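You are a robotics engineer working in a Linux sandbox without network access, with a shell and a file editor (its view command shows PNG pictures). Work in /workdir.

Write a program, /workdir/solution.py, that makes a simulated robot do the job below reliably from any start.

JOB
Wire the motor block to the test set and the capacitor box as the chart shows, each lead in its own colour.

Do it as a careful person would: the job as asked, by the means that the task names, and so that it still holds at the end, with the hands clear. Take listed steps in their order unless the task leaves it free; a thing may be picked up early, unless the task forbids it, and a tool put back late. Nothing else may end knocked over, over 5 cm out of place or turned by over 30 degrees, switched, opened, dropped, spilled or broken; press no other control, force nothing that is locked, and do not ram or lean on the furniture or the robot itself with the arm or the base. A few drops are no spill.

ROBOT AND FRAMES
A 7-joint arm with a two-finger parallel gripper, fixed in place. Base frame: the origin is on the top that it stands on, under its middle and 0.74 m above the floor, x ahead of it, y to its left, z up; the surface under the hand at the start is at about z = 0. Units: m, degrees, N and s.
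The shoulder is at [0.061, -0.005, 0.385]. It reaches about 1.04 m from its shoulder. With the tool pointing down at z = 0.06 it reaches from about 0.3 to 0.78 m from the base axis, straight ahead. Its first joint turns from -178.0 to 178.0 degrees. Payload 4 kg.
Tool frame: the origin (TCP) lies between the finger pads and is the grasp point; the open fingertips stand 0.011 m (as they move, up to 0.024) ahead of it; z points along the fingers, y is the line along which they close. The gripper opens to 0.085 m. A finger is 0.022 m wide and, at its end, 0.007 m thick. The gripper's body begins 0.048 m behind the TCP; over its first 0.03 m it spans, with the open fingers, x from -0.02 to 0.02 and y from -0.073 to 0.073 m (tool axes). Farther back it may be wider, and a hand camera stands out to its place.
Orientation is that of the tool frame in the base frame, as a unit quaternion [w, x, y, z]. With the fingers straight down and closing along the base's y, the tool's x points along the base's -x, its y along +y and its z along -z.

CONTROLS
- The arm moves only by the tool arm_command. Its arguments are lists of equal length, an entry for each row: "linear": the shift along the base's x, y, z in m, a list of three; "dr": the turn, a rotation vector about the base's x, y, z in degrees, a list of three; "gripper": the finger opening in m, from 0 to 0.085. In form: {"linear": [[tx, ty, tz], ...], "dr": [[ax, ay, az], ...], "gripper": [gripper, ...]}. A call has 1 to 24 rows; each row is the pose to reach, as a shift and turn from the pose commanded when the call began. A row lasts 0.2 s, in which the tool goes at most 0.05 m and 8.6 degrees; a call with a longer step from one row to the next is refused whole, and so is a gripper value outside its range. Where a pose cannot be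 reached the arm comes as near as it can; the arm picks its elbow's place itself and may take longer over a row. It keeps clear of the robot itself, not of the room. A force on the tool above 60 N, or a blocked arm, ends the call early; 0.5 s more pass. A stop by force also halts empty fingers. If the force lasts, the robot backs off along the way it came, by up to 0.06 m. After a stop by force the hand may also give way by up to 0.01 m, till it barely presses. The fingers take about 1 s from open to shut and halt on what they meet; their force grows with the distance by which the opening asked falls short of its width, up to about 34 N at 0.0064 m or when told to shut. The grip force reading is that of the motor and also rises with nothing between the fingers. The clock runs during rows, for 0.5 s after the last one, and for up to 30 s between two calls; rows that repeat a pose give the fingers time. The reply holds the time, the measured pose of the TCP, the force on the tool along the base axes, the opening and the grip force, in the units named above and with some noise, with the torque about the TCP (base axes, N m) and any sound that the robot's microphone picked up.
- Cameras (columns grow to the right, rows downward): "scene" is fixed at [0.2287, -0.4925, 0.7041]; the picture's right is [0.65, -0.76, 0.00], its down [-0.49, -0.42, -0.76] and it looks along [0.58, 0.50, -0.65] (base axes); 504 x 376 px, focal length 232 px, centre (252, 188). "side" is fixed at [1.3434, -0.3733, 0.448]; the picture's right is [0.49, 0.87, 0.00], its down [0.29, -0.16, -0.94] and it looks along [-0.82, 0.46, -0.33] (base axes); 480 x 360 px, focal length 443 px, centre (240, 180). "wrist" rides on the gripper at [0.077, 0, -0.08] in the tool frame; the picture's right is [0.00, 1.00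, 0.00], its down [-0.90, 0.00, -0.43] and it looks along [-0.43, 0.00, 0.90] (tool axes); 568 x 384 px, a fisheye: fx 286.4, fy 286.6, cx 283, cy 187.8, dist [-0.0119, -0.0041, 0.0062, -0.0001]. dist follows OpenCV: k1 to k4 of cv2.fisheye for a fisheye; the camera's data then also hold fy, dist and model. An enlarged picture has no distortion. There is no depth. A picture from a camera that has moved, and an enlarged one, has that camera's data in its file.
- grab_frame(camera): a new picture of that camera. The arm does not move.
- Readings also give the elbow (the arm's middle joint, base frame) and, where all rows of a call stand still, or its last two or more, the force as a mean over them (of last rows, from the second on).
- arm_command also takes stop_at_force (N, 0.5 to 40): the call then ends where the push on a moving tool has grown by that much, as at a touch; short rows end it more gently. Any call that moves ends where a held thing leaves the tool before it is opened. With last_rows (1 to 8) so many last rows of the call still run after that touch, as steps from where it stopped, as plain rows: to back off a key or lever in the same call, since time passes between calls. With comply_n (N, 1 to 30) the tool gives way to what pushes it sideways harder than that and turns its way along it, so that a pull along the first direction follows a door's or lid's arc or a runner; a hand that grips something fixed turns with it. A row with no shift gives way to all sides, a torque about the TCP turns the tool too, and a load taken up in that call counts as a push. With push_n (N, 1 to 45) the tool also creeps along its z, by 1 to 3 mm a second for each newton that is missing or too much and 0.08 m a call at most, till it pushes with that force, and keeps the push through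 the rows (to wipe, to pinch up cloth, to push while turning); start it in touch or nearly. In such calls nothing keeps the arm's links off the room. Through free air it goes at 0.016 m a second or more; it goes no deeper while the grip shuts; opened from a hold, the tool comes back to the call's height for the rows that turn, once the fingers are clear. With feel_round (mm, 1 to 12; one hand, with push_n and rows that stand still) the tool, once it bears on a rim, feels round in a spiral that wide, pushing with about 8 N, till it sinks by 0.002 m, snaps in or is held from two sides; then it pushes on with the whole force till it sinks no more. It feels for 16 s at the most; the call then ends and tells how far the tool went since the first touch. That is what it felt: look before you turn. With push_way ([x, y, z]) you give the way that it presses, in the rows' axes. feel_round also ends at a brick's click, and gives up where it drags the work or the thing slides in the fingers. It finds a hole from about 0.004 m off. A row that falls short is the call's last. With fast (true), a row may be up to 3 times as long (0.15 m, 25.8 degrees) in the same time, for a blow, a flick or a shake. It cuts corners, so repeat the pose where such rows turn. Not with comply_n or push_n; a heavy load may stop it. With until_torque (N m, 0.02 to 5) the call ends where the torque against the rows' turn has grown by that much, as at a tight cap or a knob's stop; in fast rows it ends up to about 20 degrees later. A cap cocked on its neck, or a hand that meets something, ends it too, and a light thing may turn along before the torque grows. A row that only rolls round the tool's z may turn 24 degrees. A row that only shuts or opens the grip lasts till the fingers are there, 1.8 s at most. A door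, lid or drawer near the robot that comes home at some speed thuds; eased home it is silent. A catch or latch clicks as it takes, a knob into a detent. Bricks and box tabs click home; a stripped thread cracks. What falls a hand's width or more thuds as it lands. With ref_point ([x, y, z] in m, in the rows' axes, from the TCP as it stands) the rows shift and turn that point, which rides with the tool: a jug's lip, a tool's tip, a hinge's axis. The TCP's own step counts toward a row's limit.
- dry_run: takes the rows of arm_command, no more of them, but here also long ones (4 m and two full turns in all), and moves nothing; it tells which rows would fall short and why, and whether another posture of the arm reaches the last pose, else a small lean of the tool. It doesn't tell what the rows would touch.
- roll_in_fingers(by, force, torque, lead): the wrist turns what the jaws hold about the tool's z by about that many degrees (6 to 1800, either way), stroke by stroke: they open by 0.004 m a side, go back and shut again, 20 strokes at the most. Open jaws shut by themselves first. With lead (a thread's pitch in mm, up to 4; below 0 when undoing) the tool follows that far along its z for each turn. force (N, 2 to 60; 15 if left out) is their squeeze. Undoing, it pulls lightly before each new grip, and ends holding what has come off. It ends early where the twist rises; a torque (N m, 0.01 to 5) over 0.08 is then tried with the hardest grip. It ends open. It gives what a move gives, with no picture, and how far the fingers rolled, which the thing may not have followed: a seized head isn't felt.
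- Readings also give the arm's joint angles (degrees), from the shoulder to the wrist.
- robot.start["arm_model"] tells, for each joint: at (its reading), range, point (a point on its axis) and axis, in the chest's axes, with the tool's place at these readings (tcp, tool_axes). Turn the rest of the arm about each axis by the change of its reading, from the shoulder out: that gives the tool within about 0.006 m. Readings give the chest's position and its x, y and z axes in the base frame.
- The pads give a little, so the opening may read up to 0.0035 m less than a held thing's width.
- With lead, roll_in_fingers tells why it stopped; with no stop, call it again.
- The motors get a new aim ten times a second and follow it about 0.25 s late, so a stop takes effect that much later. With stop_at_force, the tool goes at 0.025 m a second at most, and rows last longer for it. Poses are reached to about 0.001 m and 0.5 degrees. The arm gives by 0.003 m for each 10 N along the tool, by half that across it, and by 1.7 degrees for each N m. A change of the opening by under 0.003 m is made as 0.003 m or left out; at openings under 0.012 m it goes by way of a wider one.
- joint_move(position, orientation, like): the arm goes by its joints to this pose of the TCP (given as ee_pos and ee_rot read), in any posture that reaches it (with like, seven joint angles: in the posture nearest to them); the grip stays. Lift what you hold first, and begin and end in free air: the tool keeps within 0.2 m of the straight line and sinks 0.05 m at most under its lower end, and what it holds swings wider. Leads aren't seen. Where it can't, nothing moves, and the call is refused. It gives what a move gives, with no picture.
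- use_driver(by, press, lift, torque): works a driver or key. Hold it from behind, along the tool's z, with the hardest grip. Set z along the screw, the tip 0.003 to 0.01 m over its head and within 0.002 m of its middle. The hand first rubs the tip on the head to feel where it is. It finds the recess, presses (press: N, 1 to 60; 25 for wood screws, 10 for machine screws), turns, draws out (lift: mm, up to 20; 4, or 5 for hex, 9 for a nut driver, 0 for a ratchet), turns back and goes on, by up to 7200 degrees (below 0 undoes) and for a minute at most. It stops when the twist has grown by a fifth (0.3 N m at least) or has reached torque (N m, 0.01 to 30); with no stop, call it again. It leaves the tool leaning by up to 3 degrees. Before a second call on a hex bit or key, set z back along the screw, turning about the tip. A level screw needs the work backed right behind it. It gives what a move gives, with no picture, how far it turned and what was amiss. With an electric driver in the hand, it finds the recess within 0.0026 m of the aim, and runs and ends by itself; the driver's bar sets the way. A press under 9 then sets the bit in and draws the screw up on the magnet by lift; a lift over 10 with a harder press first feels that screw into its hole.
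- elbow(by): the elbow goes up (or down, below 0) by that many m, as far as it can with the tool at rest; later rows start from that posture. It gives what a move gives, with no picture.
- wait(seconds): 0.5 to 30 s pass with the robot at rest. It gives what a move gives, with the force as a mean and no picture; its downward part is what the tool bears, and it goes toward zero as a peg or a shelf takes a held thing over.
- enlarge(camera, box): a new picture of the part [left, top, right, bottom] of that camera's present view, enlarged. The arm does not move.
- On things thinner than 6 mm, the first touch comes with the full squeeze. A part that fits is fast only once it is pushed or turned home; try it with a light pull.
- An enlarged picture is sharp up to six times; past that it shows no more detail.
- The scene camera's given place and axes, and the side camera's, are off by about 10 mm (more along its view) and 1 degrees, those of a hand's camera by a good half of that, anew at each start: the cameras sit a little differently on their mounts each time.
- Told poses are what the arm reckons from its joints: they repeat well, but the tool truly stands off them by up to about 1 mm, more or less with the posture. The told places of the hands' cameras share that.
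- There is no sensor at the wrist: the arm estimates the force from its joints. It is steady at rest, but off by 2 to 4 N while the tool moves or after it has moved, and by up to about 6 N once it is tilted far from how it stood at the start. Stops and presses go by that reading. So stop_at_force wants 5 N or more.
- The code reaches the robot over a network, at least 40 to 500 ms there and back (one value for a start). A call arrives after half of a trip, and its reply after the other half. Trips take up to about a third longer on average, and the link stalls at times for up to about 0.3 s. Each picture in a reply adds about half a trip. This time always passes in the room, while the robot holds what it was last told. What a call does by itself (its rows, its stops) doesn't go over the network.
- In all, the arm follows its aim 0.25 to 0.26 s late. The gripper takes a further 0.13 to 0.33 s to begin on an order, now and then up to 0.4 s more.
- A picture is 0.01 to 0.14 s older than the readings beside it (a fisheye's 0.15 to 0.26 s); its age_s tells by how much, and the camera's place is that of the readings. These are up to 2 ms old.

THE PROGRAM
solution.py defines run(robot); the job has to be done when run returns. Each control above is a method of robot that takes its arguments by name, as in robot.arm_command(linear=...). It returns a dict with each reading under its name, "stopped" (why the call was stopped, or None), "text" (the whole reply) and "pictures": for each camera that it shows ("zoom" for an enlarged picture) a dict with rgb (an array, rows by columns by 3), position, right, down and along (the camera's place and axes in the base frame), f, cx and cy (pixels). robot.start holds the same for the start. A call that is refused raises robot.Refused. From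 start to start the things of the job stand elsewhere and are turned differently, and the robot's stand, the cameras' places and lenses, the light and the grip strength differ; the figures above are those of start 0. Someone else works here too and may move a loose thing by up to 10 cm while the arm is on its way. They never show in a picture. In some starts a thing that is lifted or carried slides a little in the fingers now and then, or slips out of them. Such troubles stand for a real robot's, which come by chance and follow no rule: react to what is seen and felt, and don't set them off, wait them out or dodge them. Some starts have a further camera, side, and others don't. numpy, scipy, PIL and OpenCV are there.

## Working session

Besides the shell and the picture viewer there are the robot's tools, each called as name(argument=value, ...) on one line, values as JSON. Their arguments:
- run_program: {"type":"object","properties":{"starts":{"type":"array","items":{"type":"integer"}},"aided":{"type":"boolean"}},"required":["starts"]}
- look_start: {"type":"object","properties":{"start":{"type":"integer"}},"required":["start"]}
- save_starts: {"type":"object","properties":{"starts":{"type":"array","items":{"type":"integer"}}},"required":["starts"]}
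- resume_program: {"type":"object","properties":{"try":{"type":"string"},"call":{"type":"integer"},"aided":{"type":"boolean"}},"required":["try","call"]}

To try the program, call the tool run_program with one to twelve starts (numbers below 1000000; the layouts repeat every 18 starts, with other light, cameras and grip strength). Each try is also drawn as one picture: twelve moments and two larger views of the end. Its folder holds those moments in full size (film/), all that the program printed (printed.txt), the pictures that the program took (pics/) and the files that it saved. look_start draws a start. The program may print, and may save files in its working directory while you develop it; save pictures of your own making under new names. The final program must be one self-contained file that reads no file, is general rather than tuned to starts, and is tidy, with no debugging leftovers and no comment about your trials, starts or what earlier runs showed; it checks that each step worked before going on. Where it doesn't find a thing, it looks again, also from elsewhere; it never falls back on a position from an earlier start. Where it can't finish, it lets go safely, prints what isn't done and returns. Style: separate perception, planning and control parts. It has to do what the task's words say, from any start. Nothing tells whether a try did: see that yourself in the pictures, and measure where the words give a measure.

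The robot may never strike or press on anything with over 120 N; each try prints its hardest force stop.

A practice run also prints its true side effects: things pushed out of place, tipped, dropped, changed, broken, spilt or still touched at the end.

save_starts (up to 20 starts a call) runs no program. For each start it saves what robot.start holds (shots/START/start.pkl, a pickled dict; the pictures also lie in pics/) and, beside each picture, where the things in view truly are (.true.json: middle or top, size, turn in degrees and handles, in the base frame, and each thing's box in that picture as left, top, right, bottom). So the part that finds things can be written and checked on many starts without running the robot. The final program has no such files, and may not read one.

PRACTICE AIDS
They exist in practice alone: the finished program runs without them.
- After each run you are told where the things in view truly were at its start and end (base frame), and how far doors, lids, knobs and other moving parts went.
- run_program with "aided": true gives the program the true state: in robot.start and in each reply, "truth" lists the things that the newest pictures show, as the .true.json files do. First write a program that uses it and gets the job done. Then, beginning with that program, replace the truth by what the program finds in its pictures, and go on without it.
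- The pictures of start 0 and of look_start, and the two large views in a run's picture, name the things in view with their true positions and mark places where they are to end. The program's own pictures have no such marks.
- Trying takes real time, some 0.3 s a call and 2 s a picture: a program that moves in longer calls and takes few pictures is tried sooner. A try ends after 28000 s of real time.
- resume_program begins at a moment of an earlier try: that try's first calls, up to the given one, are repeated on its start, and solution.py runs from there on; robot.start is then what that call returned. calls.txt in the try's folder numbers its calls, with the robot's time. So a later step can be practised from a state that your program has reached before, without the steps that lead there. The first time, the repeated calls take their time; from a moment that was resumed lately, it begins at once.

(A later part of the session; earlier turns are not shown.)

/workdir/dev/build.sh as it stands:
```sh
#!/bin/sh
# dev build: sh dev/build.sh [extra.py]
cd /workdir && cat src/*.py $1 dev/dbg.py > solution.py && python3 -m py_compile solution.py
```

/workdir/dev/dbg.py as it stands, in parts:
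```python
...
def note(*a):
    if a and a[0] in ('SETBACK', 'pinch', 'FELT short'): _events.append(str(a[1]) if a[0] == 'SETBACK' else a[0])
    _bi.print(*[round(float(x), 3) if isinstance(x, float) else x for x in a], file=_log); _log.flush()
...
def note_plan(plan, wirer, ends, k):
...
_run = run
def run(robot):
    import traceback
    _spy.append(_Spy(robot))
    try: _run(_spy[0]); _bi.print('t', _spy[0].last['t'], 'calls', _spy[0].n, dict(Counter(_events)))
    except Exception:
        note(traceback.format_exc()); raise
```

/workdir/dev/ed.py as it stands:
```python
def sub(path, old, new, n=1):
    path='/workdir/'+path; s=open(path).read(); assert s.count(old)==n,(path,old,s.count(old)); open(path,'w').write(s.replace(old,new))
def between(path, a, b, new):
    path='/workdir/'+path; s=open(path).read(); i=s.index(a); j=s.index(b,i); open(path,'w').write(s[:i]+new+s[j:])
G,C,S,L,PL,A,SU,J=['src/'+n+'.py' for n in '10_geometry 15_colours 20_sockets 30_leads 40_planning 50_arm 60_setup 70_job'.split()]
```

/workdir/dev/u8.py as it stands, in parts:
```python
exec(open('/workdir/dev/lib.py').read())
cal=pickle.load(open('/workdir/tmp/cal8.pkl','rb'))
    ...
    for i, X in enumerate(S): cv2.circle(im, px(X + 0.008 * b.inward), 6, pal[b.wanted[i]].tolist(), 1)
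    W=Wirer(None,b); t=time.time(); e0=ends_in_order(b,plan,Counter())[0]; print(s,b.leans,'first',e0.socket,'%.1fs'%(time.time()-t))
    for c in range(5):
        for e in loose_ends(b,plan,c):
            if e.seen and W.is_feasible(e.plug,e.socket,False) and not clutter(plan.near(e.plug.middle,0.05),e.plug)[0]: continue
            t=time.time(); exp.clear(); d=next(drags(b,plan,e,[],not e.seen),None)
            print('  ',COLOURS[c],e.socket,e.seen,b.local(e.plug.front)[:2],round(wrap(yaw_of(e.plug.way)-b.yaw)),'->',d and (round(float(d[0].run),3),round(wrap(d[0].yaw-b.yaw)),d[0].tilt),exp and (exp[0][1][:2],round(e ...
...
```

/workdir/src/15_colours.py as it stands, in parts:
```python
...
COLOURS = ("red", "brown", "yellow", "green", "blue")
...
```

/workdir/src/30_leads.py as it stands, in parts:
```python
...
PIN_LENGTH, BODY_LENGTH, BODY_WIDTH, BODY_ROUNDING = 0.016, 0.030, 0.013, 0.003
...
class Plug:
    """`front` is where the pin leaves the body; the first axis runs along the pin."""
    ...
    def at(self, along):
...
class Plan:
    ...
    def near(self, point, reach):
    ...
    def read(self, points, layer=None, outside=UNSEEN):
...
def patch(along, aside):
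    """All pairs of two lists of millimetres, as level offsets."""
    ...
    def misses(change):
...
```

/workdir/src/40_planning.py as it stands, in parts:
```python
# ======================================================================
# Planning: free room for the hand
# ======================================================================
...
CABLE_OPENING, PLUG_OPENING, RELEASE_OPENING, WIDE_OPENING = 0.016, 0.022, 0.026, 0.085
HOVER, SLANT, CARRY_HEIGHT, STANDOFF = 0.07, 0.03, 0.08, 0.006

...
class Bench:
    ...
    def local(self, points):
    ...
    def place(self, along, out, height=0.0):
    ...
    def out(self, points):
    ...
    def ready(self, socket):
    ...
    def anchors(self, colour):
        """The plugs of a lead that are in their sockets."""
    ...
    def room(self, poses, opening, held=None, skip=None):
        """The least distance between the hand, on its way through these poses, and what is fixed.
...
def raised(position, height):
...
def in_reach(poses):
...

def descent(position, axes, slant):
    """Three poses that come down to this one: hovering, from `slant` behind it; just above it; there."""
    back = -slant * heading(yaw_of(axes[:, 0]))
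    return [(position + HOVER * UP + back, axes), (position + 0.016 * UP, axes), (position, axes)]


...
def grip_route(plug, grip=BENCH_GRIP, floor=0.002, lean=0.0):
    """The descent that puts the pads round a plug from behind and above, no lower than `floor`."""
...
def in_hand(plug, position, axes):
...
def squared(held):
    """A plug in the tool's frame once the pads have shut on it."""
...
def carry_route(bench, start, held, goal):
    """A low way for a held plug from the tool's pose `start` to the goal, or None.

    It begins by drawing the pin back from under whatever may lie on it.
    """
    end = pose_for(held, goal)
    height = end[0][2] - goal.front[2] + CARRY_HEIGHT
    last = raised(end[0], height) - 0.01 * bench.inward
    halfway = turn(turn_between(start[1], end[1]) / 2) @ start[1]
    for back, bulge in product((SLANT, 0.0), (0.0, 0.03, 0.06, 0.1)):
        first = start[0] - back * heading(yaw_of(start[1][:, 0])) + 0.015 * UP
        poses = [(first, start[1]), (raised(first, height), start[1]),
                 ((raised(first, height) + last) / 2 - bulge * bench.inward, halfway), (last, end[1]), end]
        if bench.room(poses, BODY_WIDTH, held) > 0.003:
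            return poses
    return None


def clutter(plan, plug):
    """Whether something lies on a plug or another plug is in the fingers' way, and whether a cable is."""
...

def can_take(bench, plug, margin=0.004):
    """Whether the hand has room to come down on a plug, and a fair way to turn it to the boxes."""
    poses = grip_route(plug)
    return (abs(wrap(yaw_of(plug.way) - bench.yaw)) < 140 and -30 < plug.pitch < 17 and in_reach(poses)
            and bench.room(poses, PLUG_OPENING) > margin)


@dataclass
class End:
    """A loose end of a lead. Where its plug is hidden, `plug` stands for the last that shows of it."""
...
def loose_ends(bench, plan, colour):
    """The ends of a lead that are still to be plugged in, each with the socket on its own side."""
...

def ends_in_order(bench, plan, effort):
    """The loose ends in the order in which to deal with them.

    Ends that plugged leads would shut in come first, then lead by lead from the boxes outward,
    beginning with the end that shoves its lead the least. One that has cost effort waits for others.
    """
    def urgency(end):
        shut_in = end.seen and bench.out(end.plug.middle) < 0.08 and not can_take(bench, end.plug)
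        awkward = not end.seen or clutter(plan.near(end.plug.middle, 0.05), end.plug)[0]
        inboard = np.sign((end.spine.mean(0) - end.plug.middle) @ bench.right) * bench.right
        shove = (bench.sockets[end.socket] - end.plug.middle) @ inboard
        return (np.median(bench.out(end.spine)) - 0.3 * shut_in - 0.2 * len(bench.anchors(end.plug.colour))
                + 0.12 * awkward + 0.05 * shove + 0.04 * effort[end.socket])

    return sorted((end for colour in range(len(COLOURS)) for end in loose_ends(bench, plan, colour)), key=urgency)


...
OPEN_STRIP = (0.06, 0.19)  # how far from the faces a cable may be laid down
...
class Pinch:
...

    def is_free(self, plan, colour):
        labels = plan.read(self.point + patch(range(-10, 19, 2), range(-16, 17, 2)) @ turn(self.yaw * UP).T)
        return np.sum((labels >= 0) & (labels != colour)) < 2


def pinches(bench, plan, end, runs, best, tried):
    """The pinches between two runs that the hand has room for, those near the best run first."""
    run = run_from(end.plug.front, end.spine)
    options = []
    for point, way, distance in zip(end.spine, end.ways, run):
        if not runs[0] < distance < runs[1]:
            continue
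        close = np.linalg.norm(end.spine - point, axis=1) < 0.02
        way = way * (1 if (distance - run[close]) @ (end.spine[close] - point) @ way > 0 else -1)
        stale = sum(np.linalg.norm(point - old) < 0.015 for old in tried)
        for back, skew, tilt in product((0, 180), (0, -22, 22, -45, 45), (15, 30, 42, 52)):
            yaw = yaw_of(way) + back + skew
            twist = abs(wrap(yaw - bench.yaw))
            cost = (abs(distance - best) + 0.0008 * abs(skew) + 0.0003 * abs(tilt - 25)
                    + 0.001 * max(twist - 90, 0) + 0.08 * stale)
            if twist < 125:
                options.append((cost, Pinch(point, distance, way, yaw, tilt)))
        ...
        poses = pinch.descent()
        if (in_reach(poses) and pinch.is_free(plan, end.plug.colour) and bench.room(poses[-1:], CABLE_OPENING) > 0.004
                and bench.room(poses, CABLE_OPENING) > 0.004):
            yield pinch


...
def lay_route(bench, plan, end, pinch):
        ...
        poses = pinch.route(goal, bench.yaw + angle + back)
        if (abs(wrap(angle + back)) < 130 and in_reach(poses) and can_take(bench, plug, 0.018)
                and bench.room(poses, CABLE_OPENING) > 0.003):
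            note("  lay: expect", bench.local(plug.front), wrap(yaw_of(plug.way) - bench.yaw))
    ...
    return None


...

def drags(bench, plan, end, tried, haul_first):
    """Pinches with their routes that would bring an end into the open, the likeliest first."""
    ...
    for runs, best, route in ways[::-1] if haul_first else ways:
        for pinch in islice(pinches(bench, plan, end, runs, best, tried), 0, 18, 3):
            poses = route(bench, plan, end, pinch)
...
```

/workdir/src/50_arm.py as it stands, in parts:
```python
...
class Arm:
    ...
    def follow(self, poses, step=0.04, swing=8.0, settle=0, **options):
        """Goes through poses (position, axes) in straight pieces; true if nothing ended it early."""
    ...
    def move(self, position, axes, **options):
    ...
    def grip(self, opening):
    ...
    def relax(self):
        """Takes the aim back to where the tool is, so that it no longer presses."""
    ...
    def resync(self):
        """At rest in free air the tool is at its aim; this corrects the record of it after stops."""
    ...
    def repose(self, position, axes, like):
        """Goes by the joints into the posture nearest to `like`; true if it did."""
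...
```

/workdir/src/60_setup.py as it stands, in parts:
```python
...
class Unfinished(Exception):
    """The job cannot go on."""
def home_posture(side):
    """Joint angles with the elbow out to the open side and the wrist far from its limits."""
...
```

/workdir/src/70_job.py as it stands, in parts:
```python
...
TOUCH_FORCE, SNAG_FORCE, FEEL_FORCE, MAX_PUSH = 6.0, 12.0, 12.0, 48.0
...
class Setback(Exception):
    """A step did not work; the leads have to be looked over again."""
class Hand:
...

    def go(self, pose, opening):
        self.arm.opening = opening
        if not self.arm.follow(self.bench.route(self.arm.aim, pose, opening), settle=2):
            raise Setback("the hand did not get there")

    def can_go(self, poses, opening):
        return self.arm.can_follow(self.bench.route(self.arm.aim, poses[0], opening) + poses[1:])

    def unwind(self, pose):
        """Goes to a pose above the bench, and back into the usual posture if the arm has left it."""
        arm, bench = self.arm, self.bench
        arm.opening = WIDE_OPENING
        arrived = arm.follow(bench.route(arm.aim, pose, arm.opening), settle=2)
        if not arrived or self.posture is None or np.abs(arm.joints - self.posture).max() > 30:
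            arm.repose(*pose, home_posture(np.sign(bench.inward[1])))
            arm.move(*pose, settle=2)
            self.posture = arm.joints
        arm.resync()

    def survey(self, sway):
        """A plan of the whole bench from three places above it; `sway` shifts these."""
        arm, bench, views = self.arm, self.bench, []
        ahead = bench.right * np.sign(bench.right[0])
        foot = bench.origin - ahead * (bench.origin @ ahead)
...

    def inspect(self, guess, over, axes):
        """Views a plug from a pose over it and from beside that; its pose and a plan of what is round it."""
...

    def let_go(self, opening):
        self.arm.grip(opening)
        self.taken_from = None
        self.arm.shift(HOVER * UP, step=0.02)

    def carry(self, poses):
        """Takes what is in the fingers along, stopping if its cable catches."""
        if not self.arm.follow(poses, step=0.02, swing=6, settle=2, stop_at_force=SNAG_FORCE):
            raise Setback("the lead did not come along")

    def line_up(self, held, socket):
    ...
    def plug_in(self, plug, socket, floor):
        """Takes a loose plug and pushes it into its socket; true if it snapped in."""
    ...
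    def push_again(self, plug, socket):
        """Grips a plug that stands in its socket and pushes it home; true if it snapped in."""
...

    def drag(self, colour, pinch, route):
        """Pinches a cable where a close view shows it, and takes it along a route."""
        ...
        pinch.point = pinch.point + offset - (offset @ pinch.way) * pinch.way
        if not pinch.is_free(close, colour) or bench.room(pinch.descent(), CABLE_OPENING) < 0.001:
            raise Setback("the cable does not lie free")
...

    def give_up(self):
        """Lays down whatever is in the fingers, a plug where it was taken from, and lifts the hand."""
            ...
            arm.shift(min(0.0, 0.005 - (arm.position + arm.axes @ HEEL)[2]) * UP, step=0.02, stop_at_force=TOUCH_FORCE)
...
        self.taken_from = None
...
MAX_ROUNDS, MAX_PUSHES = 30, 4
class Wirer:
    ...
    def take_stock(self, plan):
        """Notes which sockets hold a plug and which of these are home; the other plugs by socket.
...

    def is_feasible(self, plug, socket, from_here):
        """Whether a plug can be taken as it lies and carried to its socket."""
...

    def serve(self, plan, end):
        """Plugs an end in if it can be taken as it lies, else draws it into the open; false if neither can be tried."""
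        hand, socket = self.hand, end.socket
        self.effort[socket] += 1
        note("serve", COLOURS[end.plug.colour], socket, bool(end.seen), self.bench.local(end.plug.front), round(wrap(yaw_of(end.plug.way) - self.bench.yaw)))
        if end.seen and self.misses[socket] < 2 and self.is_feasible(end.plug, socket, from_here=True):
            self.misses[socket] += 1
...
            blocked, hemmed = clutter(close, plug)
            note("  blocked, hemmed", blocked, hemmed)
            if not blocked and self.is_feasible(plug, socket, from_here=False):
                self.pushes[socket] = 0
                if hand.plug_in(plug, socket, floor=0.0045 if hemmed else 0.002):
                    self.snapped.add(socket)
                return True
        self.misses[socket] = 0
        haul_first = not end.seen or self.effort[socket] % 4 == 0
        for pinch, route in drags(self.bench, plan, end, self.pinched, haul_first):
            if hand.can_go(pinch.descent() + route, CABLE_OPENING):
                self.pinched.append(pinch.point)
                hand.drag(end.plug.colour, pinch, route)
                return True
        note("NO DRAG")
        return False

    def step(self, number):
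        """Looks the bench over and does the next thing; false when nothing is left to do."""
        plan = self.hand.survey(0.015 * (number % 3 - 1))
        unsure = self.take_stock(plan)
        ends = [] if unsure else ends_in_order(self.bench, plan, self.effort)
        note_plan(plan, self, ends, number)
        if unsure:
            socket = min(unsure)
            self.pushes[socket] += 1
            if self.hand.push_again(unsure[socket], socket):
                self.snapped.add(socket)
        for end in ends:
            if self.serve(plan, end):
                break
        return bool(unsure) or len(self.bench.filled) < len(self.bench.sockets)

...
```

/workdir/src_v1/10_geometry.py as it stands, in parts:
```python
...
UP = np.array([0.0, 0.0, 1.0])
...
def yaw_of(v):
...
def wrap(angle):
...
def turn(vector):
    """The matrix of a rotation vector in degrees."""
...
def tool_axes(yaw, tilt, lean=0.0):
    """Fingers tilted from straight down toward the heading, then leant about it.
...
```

```bash
cd /workdir && cp -r src src_v2 && python3 - <<'EOF'
exec(open('dev/ed.py').read())
between(PL,'def ends_in_order(','''# ======================================================================
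# Planning: drawing''','''def ends_in_order(bench, plan, effort, misses):
    """The loose ends in the order in which to deal with them.

    Leads go from the boxes outward, one that is begun before the others, and each begins with
    the end that shoves it the least. An end that lies too close to the boxes is drawn out before
    a plug is set over it. One that has cost effort waits for others.
    """
    ends = [end for colour in range(len(COLOURS)) for end in loose_ends(bench, plan, colour)]
    covered = {end.socket for end in ends if not end.seen or clutter(plan.near(end.plug.middle, 0.05), end.plug)[0]}
    awkward = {end.socket for end in ends if not can_plug(bench, end.plug, end.socket, ROOMY)}
    shut_in = [end for end in ends if end.socket in awkward and bench.out(end.plug.middle) < 0.08]

    def urgency(end):
        lead = [other for other in ends if other.plug.colour == end.plug.colour]
        outs = [bench.out(other.plug.middle) for other in lead]
        socket = bench.sockets[end.socket]
        inboard = np.sign((end.spine.mean(0) - end.plug.middle) @ bench.right) * bench.right
        shove = (socket - end.plug.middle) @ inboard * (len(lead) - 1)
        score = (min(outs) - 0.2 * len(bench.anchors(end.plug.colour)) + 0.04 * effort[end.socket]
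                 - 0.3 * any(other.plug.colour == end.plug.colour for other in shut_in)
                 + 0.05 * shove + 2 * max(shove - 0.09, 0) * (max(outs) > OPEN_STRIP[1]))
        if end.socket in covered | awkward or misses[end.socket]:
            return score + 0.05 + 0.1 * (end.socket in covered)
        roofs = any(abs((other.plug.at(-0.05) - socket) @ bench.right) < 0.06 and effort[other.socket] < 3
                    for other in shut_in)
        return score + 0.5 if roofs else score - 0.4 * any(effort[other.socket] for other in lead)

    return sorted(ends, key=urgency)


''')
between(PL,'def can_take(','@dataclass\nclass End','''def can_take(bench, plug, margin):
    """Whether the hand has room to come down on a plug, and a fair way to turn it to the boxes."""
    poses = grip_route(plug)
    return (abs(wrap(yaw_of(plug.way) - bench.yaw)) < 140 and -30 < plug.pitch < 17 and in_reach(poses)
            and bench.room(poses, PLUG_OPENING) > margin)


def whole_route(bench, plug, socket):
    """The poses from above a loose plug to its socket's mouth, or None."""
    poses = grip_route(plug)
    route = carry_route(bench, poses[-1], squared(in_hand(plug, *poses[-1])), bench.ready(socket))
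    return route and poses + route


def can_plug(bench, plug, socket, margin):
    return can_take(bench, plug, margin) and whole_route(bench, plug, socket) is not None


''')
sub(PL,'HOVER, SLANT, CARRY_HEIGHT, STANDOFF = 0.07, 0.03, 0.08, 0.006','''HOVER, SLANT, CARRY_HEIGHT, CLEAR_HEIGHT, STANDOFF = 0.07, 0.03, 0.08, 0.16, 0.006
ROOMY, TIGHT = 0.005, 0.002  # the room that the hand needs by a far view and by a close one''')
sub(PL,'''        if bench.room(poses, BODY_WIDTH, held) > 0.003:''','''        if bench.room(poses, BODY_WIDTH, held) > TIGHT:''')
sub(PL,'''    def is_free(self, plan, colour):
        labels = plan.read(self.point + patch(range(-10, 19, 2), range(-16, 17, 2)) @ turn(self.yaw * UP).T)
''','''    def is_free(self, plan, colour, spare):
        """Whether no other lead lies under the fingers, with so many millimetres to spare."""
        tread = patch(range(-6 - spare, 15 + spare, 2), range(-14 - spare, 15 + spare, 2))
        labels = plan.read(self.point + tread @ turn(self.yaw * UP).T)
''')
sub(PL,'''def pinches(bench, plan, end, runs, best, tried):
    """The pinches between two runs that the hand has room for, those near the best run first."""''','''def pinches(bench, plan, end, runs, best, tried, fussy):
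    """The pinches between two runs that the hand has room for, those near the best run first."""''')
sub(PL,'''        if (in_reach(poses) and pinch.is_free(plan, end.plug.colour) and bench.room(poses[-1:], CABLE_OPENING) > 0.004
                and bench.room(poses, CABLE_OPENING) > 0.004):''','''        if (in_reach(poses) and (not fussy or pinch.is_free(plan, end.plug.colour, spare=4))
                and bench.room(poses[-1:], CABLE_OPENING) > 0.004 and bench.room(poses, CABLE_OPENING) > 0.004):''')
sub(PL,'def drags(bench, plan, end, tried, haul_first):','def drags(bench, plan, end, tried, haul_first, fussy):')
sub(PL,'runs, best, tried), 0, 18, 3)','runs, best, tried, fussy), 0, 18, 3)')
sub(PL,'''        if (abs(wrap(angle + back)) < 130 and in_reach(poses) and can_take(bench, plug, 0.018)
                and bench.room(poses, CABLE_OPENING) > 0.003):''','''        outcomes = [Plug(colour, plug.front, turn(error * UP) @ plug.axes) for error in (-10, 10)]
        if (abs(wrap(angle + back)) < 130 and in_reach(poses) and all(can_take(bench, laid, 0.012) for laid in outcomes)
                and bench.room(poses, CABLE_OPENING) > 0.003):''')
sub(PL,'''def descent(position, axes, slant):''','''def way_out(bench, position, axes, opening):
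    """Poses that draw the open hand back along its fingers, as far as there is room for that, and up."""
    routes = [[(position - back * axes[:, 2] + 0.02 * UP, axes), (raised(position - back * axes[:, 2], CLEAR_HEIGHT), axes)]
              for back in (0.04, 0.02, 0.0)]
    return max(routes, key=lambda poses: (min(bench.room(poses, opening), ROOMY), in_reach(poses)))


def descent(position, axes, slant):''')

between(J,'    def go(self, pose, opening):','    def can_go(','''    def go(self, pose, opening):
        arm = self.arm
        arm.opening = opening
        if not arm.follow(self.bench.route(arm.aim, pose, opening), settle=2):
            if arm.reading["stopped"]:
                self.shed()
            raise Setback("the hand did not get there")

    def shed(self):
        """Frees the hand of a cable: gives that slack, points the fingers down and draws them out."""
        arm, bench = self.arm, self.bench
        note("SNAG", arm.position, arm.force)
        arm.opening = RELEASE_OPENING
        for swing in (0, 40, -40, 0):
            low = bench.place(np.clip(bench.local(arm.position)[0], -0.15, 0.15), 0.12, 0.085)
            axes = tool_axes(bench.yaw + swing, 20)
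            arm.relax()
            arm.move(low, axes, step=0.02, stop_at_force=SNAG_FORCE)
            if arm.move(low - 0.18 * axes[:, 2], axes, step=0.02, stop_at_force=SNAG_FORCE):
                break

''')
between(J,'        arrived = arm.follow(bench.route(arm.aim, pose, arm.opening), settle=2)','    def survey(','''        arrived = arm.follow(bench.route(arm.aim, pose, arm.opening), settle=2)
        if arm.reading["stopped"]:
            self.shed()
            raise Setback("something holds the hand back")
        if not arrived or self.posture is None or np.abs(arm.joints - self.posture).max() > 30:
            arm.repose(*pose, home_posture(np.sign(bench.inward[1])))
            self.go(pose, WIDE_OPENING)
            self.posture = arm.joints
        arm.resync()

''')
between(J,'    def let_go(self, opening):','    def carry(','''    def let_go(self, opening):
        """Opens the fingers and takes them out from among the leads."""
        arm = self.arm
        arm.grip(opening)
        self.taken_from = None
        arm.follow(way_out(self.bench, *arm.aim, opening), step=0.02, stop_at_force=SNAG_FORCE)
        if arm.reading["stopped"]:
            self.shed()

''')
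sub(J,'def drag(self, colour, pinch, route):','def drag(self, colour, pinch, route, fussy):')
sub(J,'if not pinch.is_free(close, colour) or bench','if (fussy and not pinch.is_free(close, colour, spare=0)) or bench')
between(J,'        arm.grip(max(arm.opening, RELEASE_OPENING))','\n\n# ====','''        self.let_go(max(arm.opening, RELEASE_OPENING))
''')
between(J,'    def is_feasible(self','def run(robot):','''    def serve(self, plan, end):
        """Plugs an end in if it can be taken as it lies, else draws it into the open; false if neither can be tried."""
        hand, bench, socket = self.hand, self.bench, end.socket
        self.effort[socket] += 1
        fussy = self.effort[socket] < 5 or self.effort[socket] % 2 == 0
        note("serve", COLOURS[end.plug.colour], socket, bool(end.seen), bench.local(end.plug.front), round(wrap(yaw_of(end.plug.way) - bench.yaw)))
        if (end.seen and self.misses[socket] < 2 and can_plug(bench, end.plug, socket, ROOMY)
                and hand.can_go(whole_route(bench, end.plug, socket), PLUG_OPENING)):
            self.misses[socket] += 1
            plug, close = hand.inspect(end.plug, *grip_route(end.plug)[0])
            blocked, hemmed = clutter(close, plug)
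            note("  blocked, hemmed", blocked, hemmed)
            if not (blocked and fussy) and can_plug(bench, plug, socket, TIGHT):
                self.pushes[socket] = 0
                if hand.plug_in(plug, socket, floor=0.0045 if hemmed else 0.002):
                    self.snapped.add(socket)
                return True
        self.misses[socket] = 0
        haul_first = not end.seen or self.effort[socket] % 4 == 0
        for pinch, route in drags(bench, plan, end, self.pinched, haul_first, fussy):
            if hand.can_go(pinch.descent() + route, CABLE_OPENING):
                self.pinched.append(pinch.point)
                hand.drag(end.plug.colour, pinch, route, fussy)
                return True
        note("NO DRAG")
        return False

    def step(self, number):
        """Looks the bench over and does the next thing; false when nothing is left to do."""
        plan = self.hand.survey(0.015 * (number % 3 - 1))
        unsure = self.take_stock(plan)
        if number >= MAX_ROUNDS:
            return False
        ends = [] if unsure else ends_in_order(self.bench, plan, self.effort, self.misses)
        note_plan(plan, self, ends, number)
        if unsure:
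            socket = min(unsure)
            self.pushes[socket] += 1
            if self.hand.push_again(unsure[socket], socket):
                self.snapped.add(socket)
        for end in ends:
            if self.serve(plan, end):
                break
        return bool(unsure) or len(self.bench.filled) < len(self.bench.sockets)

    def wire(self):
        for number in range(MAX_ROUNDS + 3):
            try:
                if not self.step(number):
                    break
            except Setback as setback:
                note("SETBACK", setback)
                self.hand.give_up()
        missing = [f"socket {socket + 1} ({COLOURS[colour]})" for socket, colour in enumerate(self.bench.wanted)
                   if socket not in self.home]
        if missing:
            raise Unfinished("no plug is home in " + ", ".join(missing))


''')
sub('dev/dbg.py',"('SETBACK', 'pinch', 'FELT short')","('SETBACK', 'pinch', 'FELT short', 'SNAG')")
sub('dev/u8.py','ends_in_order(b,plan,Counter())[0]','ends_in_order(b,plan,Counter(),Counter())')
sub('dev/u8.py',"e0.socket","[e.socket for e in e0]")
sub('dev/u8.py','W.is_feasible(e.plug,e.socket,False)','can_plug(b,e.plug,e.socket,ROOMY)')
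sub('dev/u8.py','[],not e.seen)','[],not e.seen,True)')
EOF
python3 dev/u8.py 2 4 6 15 16| cut -c1-130; sh dev/build.sh
```

```text
2 [24, 12, 0, 0, 0, 0, 0, 0, 0, 0] first [0, 2, 6, 5, 1, 4, 7, 9, 3, 8] 0.9s
   brown 0 True [-0.2994  0.1024] 115 -> (0.379, 43, 30) [] 0.3s
   brown 6 True [0.2281 0.0224] -90 -> (0.107, -57, 52) (array([0.266 , 0.0718]), -77) 0.1s
   green 2 True [-0.1756  0.0248] 92 -> None [] 0.5s
   green 5 True [0.3554 0.0518] -112 -> None [] 0.6s
   blue 1 True [-0.3981  0.0404] 87 -> (0.059, 88, 15) (array([-0.3782,  0.1332]), 92) 0.1s
4 [24, 16, 4, 0, 0, 0, 0, 0, 0, 0] first [2, 0, 5, 6, 4, 7, 9, 1, 3, 8] 0.8s
   brown 0 True [-0.2971  0.0712] 93 -> (0.06, 74, 30) (array([-0.2958,  0.0822]), 77) 0.1s
   brown 6 True [0.241  0.0398] -86 -> (0.169, 67, 30) [] 0.1s
   green 2 True [-0.2183  0.0366] 91 -> (0.061, 48, 42) (array([-0.1982,  0.0986]), 82) 0.1s
   green 5 True [0.319  0.0317] -92 -> (0.061, -48, 42) (array([0.3143, 0.0595]), -67) 0.1s
6 [28, 16, 4, 0, 0, 0, 0, 0, 0, 0] first [6, 4, 0, 9, 2, 5, 7, 3, 1, 8] 0.8s
   brown 0 True [-0.1917  0.0115] 66 -> (0.066, 66, 52) (array([-0.2369,  0.1012]), 85) 0.1s
   yellow 4 True [-0.0729  0.0056] 89 -> (0.358, -52, 52) [] 0.4s
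   yellow 9 True [0.4643 0.0371] -92 -> (0.06, -47, 42) (array([0.4637, 0.073 ]), -80) 0.1s
   green 2 True [-0.2819  0.0546] 79 -> (0.061, 82, 30) (array([-0.2821,  0.0847]), 80) 0.1s
   green 5 True [0.2442 0.0348] -89 -> (0.292, -19, 30) [] 0.3s
15 [24, 16, 4, 0, 0, 0, 0, 0, 0, 0] first [7, 1, 5, 0, 4, 9, 6, 2, 3, 8] 0.8s
   green 5 True [0.266  0.0511] -96 -> (0.059, -52, 30) (array([0.2662, 0.1483]), -84) 0.1s
   blue 1 True [-0.1659  0.0265] 82 -> (0.059, 62, 52) (array([-0.146 ,  0.1459]), 82) 0.1s
16 [16, 4, 0, 0, 0, 0, 0, 0, 0, -8] first [2, 6, 0, 5, 9, 3, 7, 4, 1, 8] 0.7s
   brown 0 True [-0.3332  0.0488] 83 -> (0.06, 63, 30) (array([-0.3339,  0.0925]), 87) 0.1s
   yellow 4 False [-0.141   0.1408] 75 -> (0.168, 90, 30) [] 0.0s
   green 5 True [0.2589 0.0445] -81 -> (0.064, -80, 15) (array([0.2567, 0.0635]), -72) 0.1s
   blue 1 False [-0.2876  0.2134] 103 -> (0.17, -77, 15) [] 0.0s
```

```bash
cd /workdir && python3 - <<'EOF'
exec(open('dev/ed.py').read())
s=open('/workdir/'+PL).read()
i=s.index('def drags(')
s=s[:i]+'''# A kind of drag is the runs between which to pinch, the best run, and the route that follows.
LAY, HAUL = ((0.058, 0.13), 0.06, lay_route), ((0.058, 0.4), 0.17, haul_route)


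def drags(bench, plan, end, kinds, tried=(), fussy=True):
    """Pinches with their routes that would bring an end into the open, the likeliest first."""
    for runs, best, route in kinds:
        for pinch in islice(pinches(bench, plan, end, runs, best, tried, fussy), 0, 18, 3):
            poses = route(bench, plan, end, pinch)
            if poses:
                yield pinch, poses


# ======================================================================
# Planning: the order of the work
# ======================================================================

'''
a=s.index('def ends_in_order('); b=s.index('# ======================================================================\n# Planning: drawing')
s=s[:a]+s[b:]+s[a:b]
open('/workdir/'+PL,'w').write(s)
sub(PL,'spare=4','spare=2')
sub(PL,'''            return score + 0.05 + 0.1 * (end.socket in covered)''','''            return score + 0.1 * (end.socket in covered) + (0.05 if any(drags(bench, plan, end, [LAY])) else 0.12)''')
sub(J,'''        haul_first = not end.seen or self.effort[socket] % 4 == 0
        for pinch, route in drags(bench, plan, end, self.pinched, haul_first, fussy):''','''        kinds = [LAY, HAUL] if end.seen and self.effort[socket] % 4 else [HAUL, LAY]
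        for pinch, route in drags(bench, plan, end, kinds, self.pinched, fussy):''')
sub('dev/u8.py','[],not e.seen,True)','[LAY,HAUL])')
EOF
python3 dev/u8.py 2 5 6 | cut -c1-130; sh dev/build.sh
```

```text
2 [24, 12, 0, 0, 0, 0, 0, 0, 0, 0] first [2, 6, 1, 0, 5, 4, 7, 9, 3, 8] 1.6s
   brown 0 True [-0.2994  0.1024] 115 -> (0.373, 42, 30) [] 0.3s
   brown 6 True [0.2281 0.0224] -90 -> (0.102, -57, 52) (array([0.2463, 0.0739]), -78) 0.1s
   green 2 True [-0.1756  0.0248] 92 -> (0.104, 41, 42) (array([-0.1556,  0.1048]), 95) 0.2s
   green 5 True [0.3554 0.0518] -112 -> None [] 0.7s
   blue 1 True [-0.3981  0.0404] 87 -> (0.059, 88, 15) (array([-0.3782,  0.1332]), 92) 0.1s
5 [24, 16, 4, 0, 0, 0, 0, 0, 0, 0] first [0, 5, 4, 9, 6, 2, 1, 7, 3, 8] 1.2s
   brown 6 True [0.3188 0.0201] -71 -> (0.066, -71, 52) (array([0.3824, 0.1189]), -90) 0.1s
   yellow 4 True [-0.0972  0.0281] 86 -> (0.086, 38, 30) (array([-0.0976,  0.1222]), 92) 0.1s
   yellow 9 True [0.4353 0.0717] -95 -> (0.06, -94, 30) (array([0.4539, 0.069 ]), -76) 0.1s
   green 2 True [-0.1744  0.0644] 106 -> (0.058, 61, 30) (array([-0.1573,  0.1329]), 92) 0.1s
6 [28, 16, 4, 0, 0, 0, 0, 0, 0, 0] first [6, 0, 9, 2, 4, 5, 7, 3, 1, 8] 1.3s
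   brown 0 True [-0.1917  0.0115] 66 -> (0.066, 66, 52) (array([-0.2369,  0.1012]), 85) 0.1s
   yellow 4 True [-0.0729  0.0056] 89 -> (0.25, -38, 52) [] 0.4s
   yellow 9 True [0.4643 0.0371] -92 -> (0.06, -47, 42) (array([0.4637, 0.073 ]), -80) 0.1s
   green 2 True [-0.2819  0.0546] 79 -> (0.061, 82, 30) (array([-0.2821,  0.0847]), 80) 0.1s
   green 5 True [0.2442 0.0348] -89 -> (0.292, -19, 30) [] 0.3s
```

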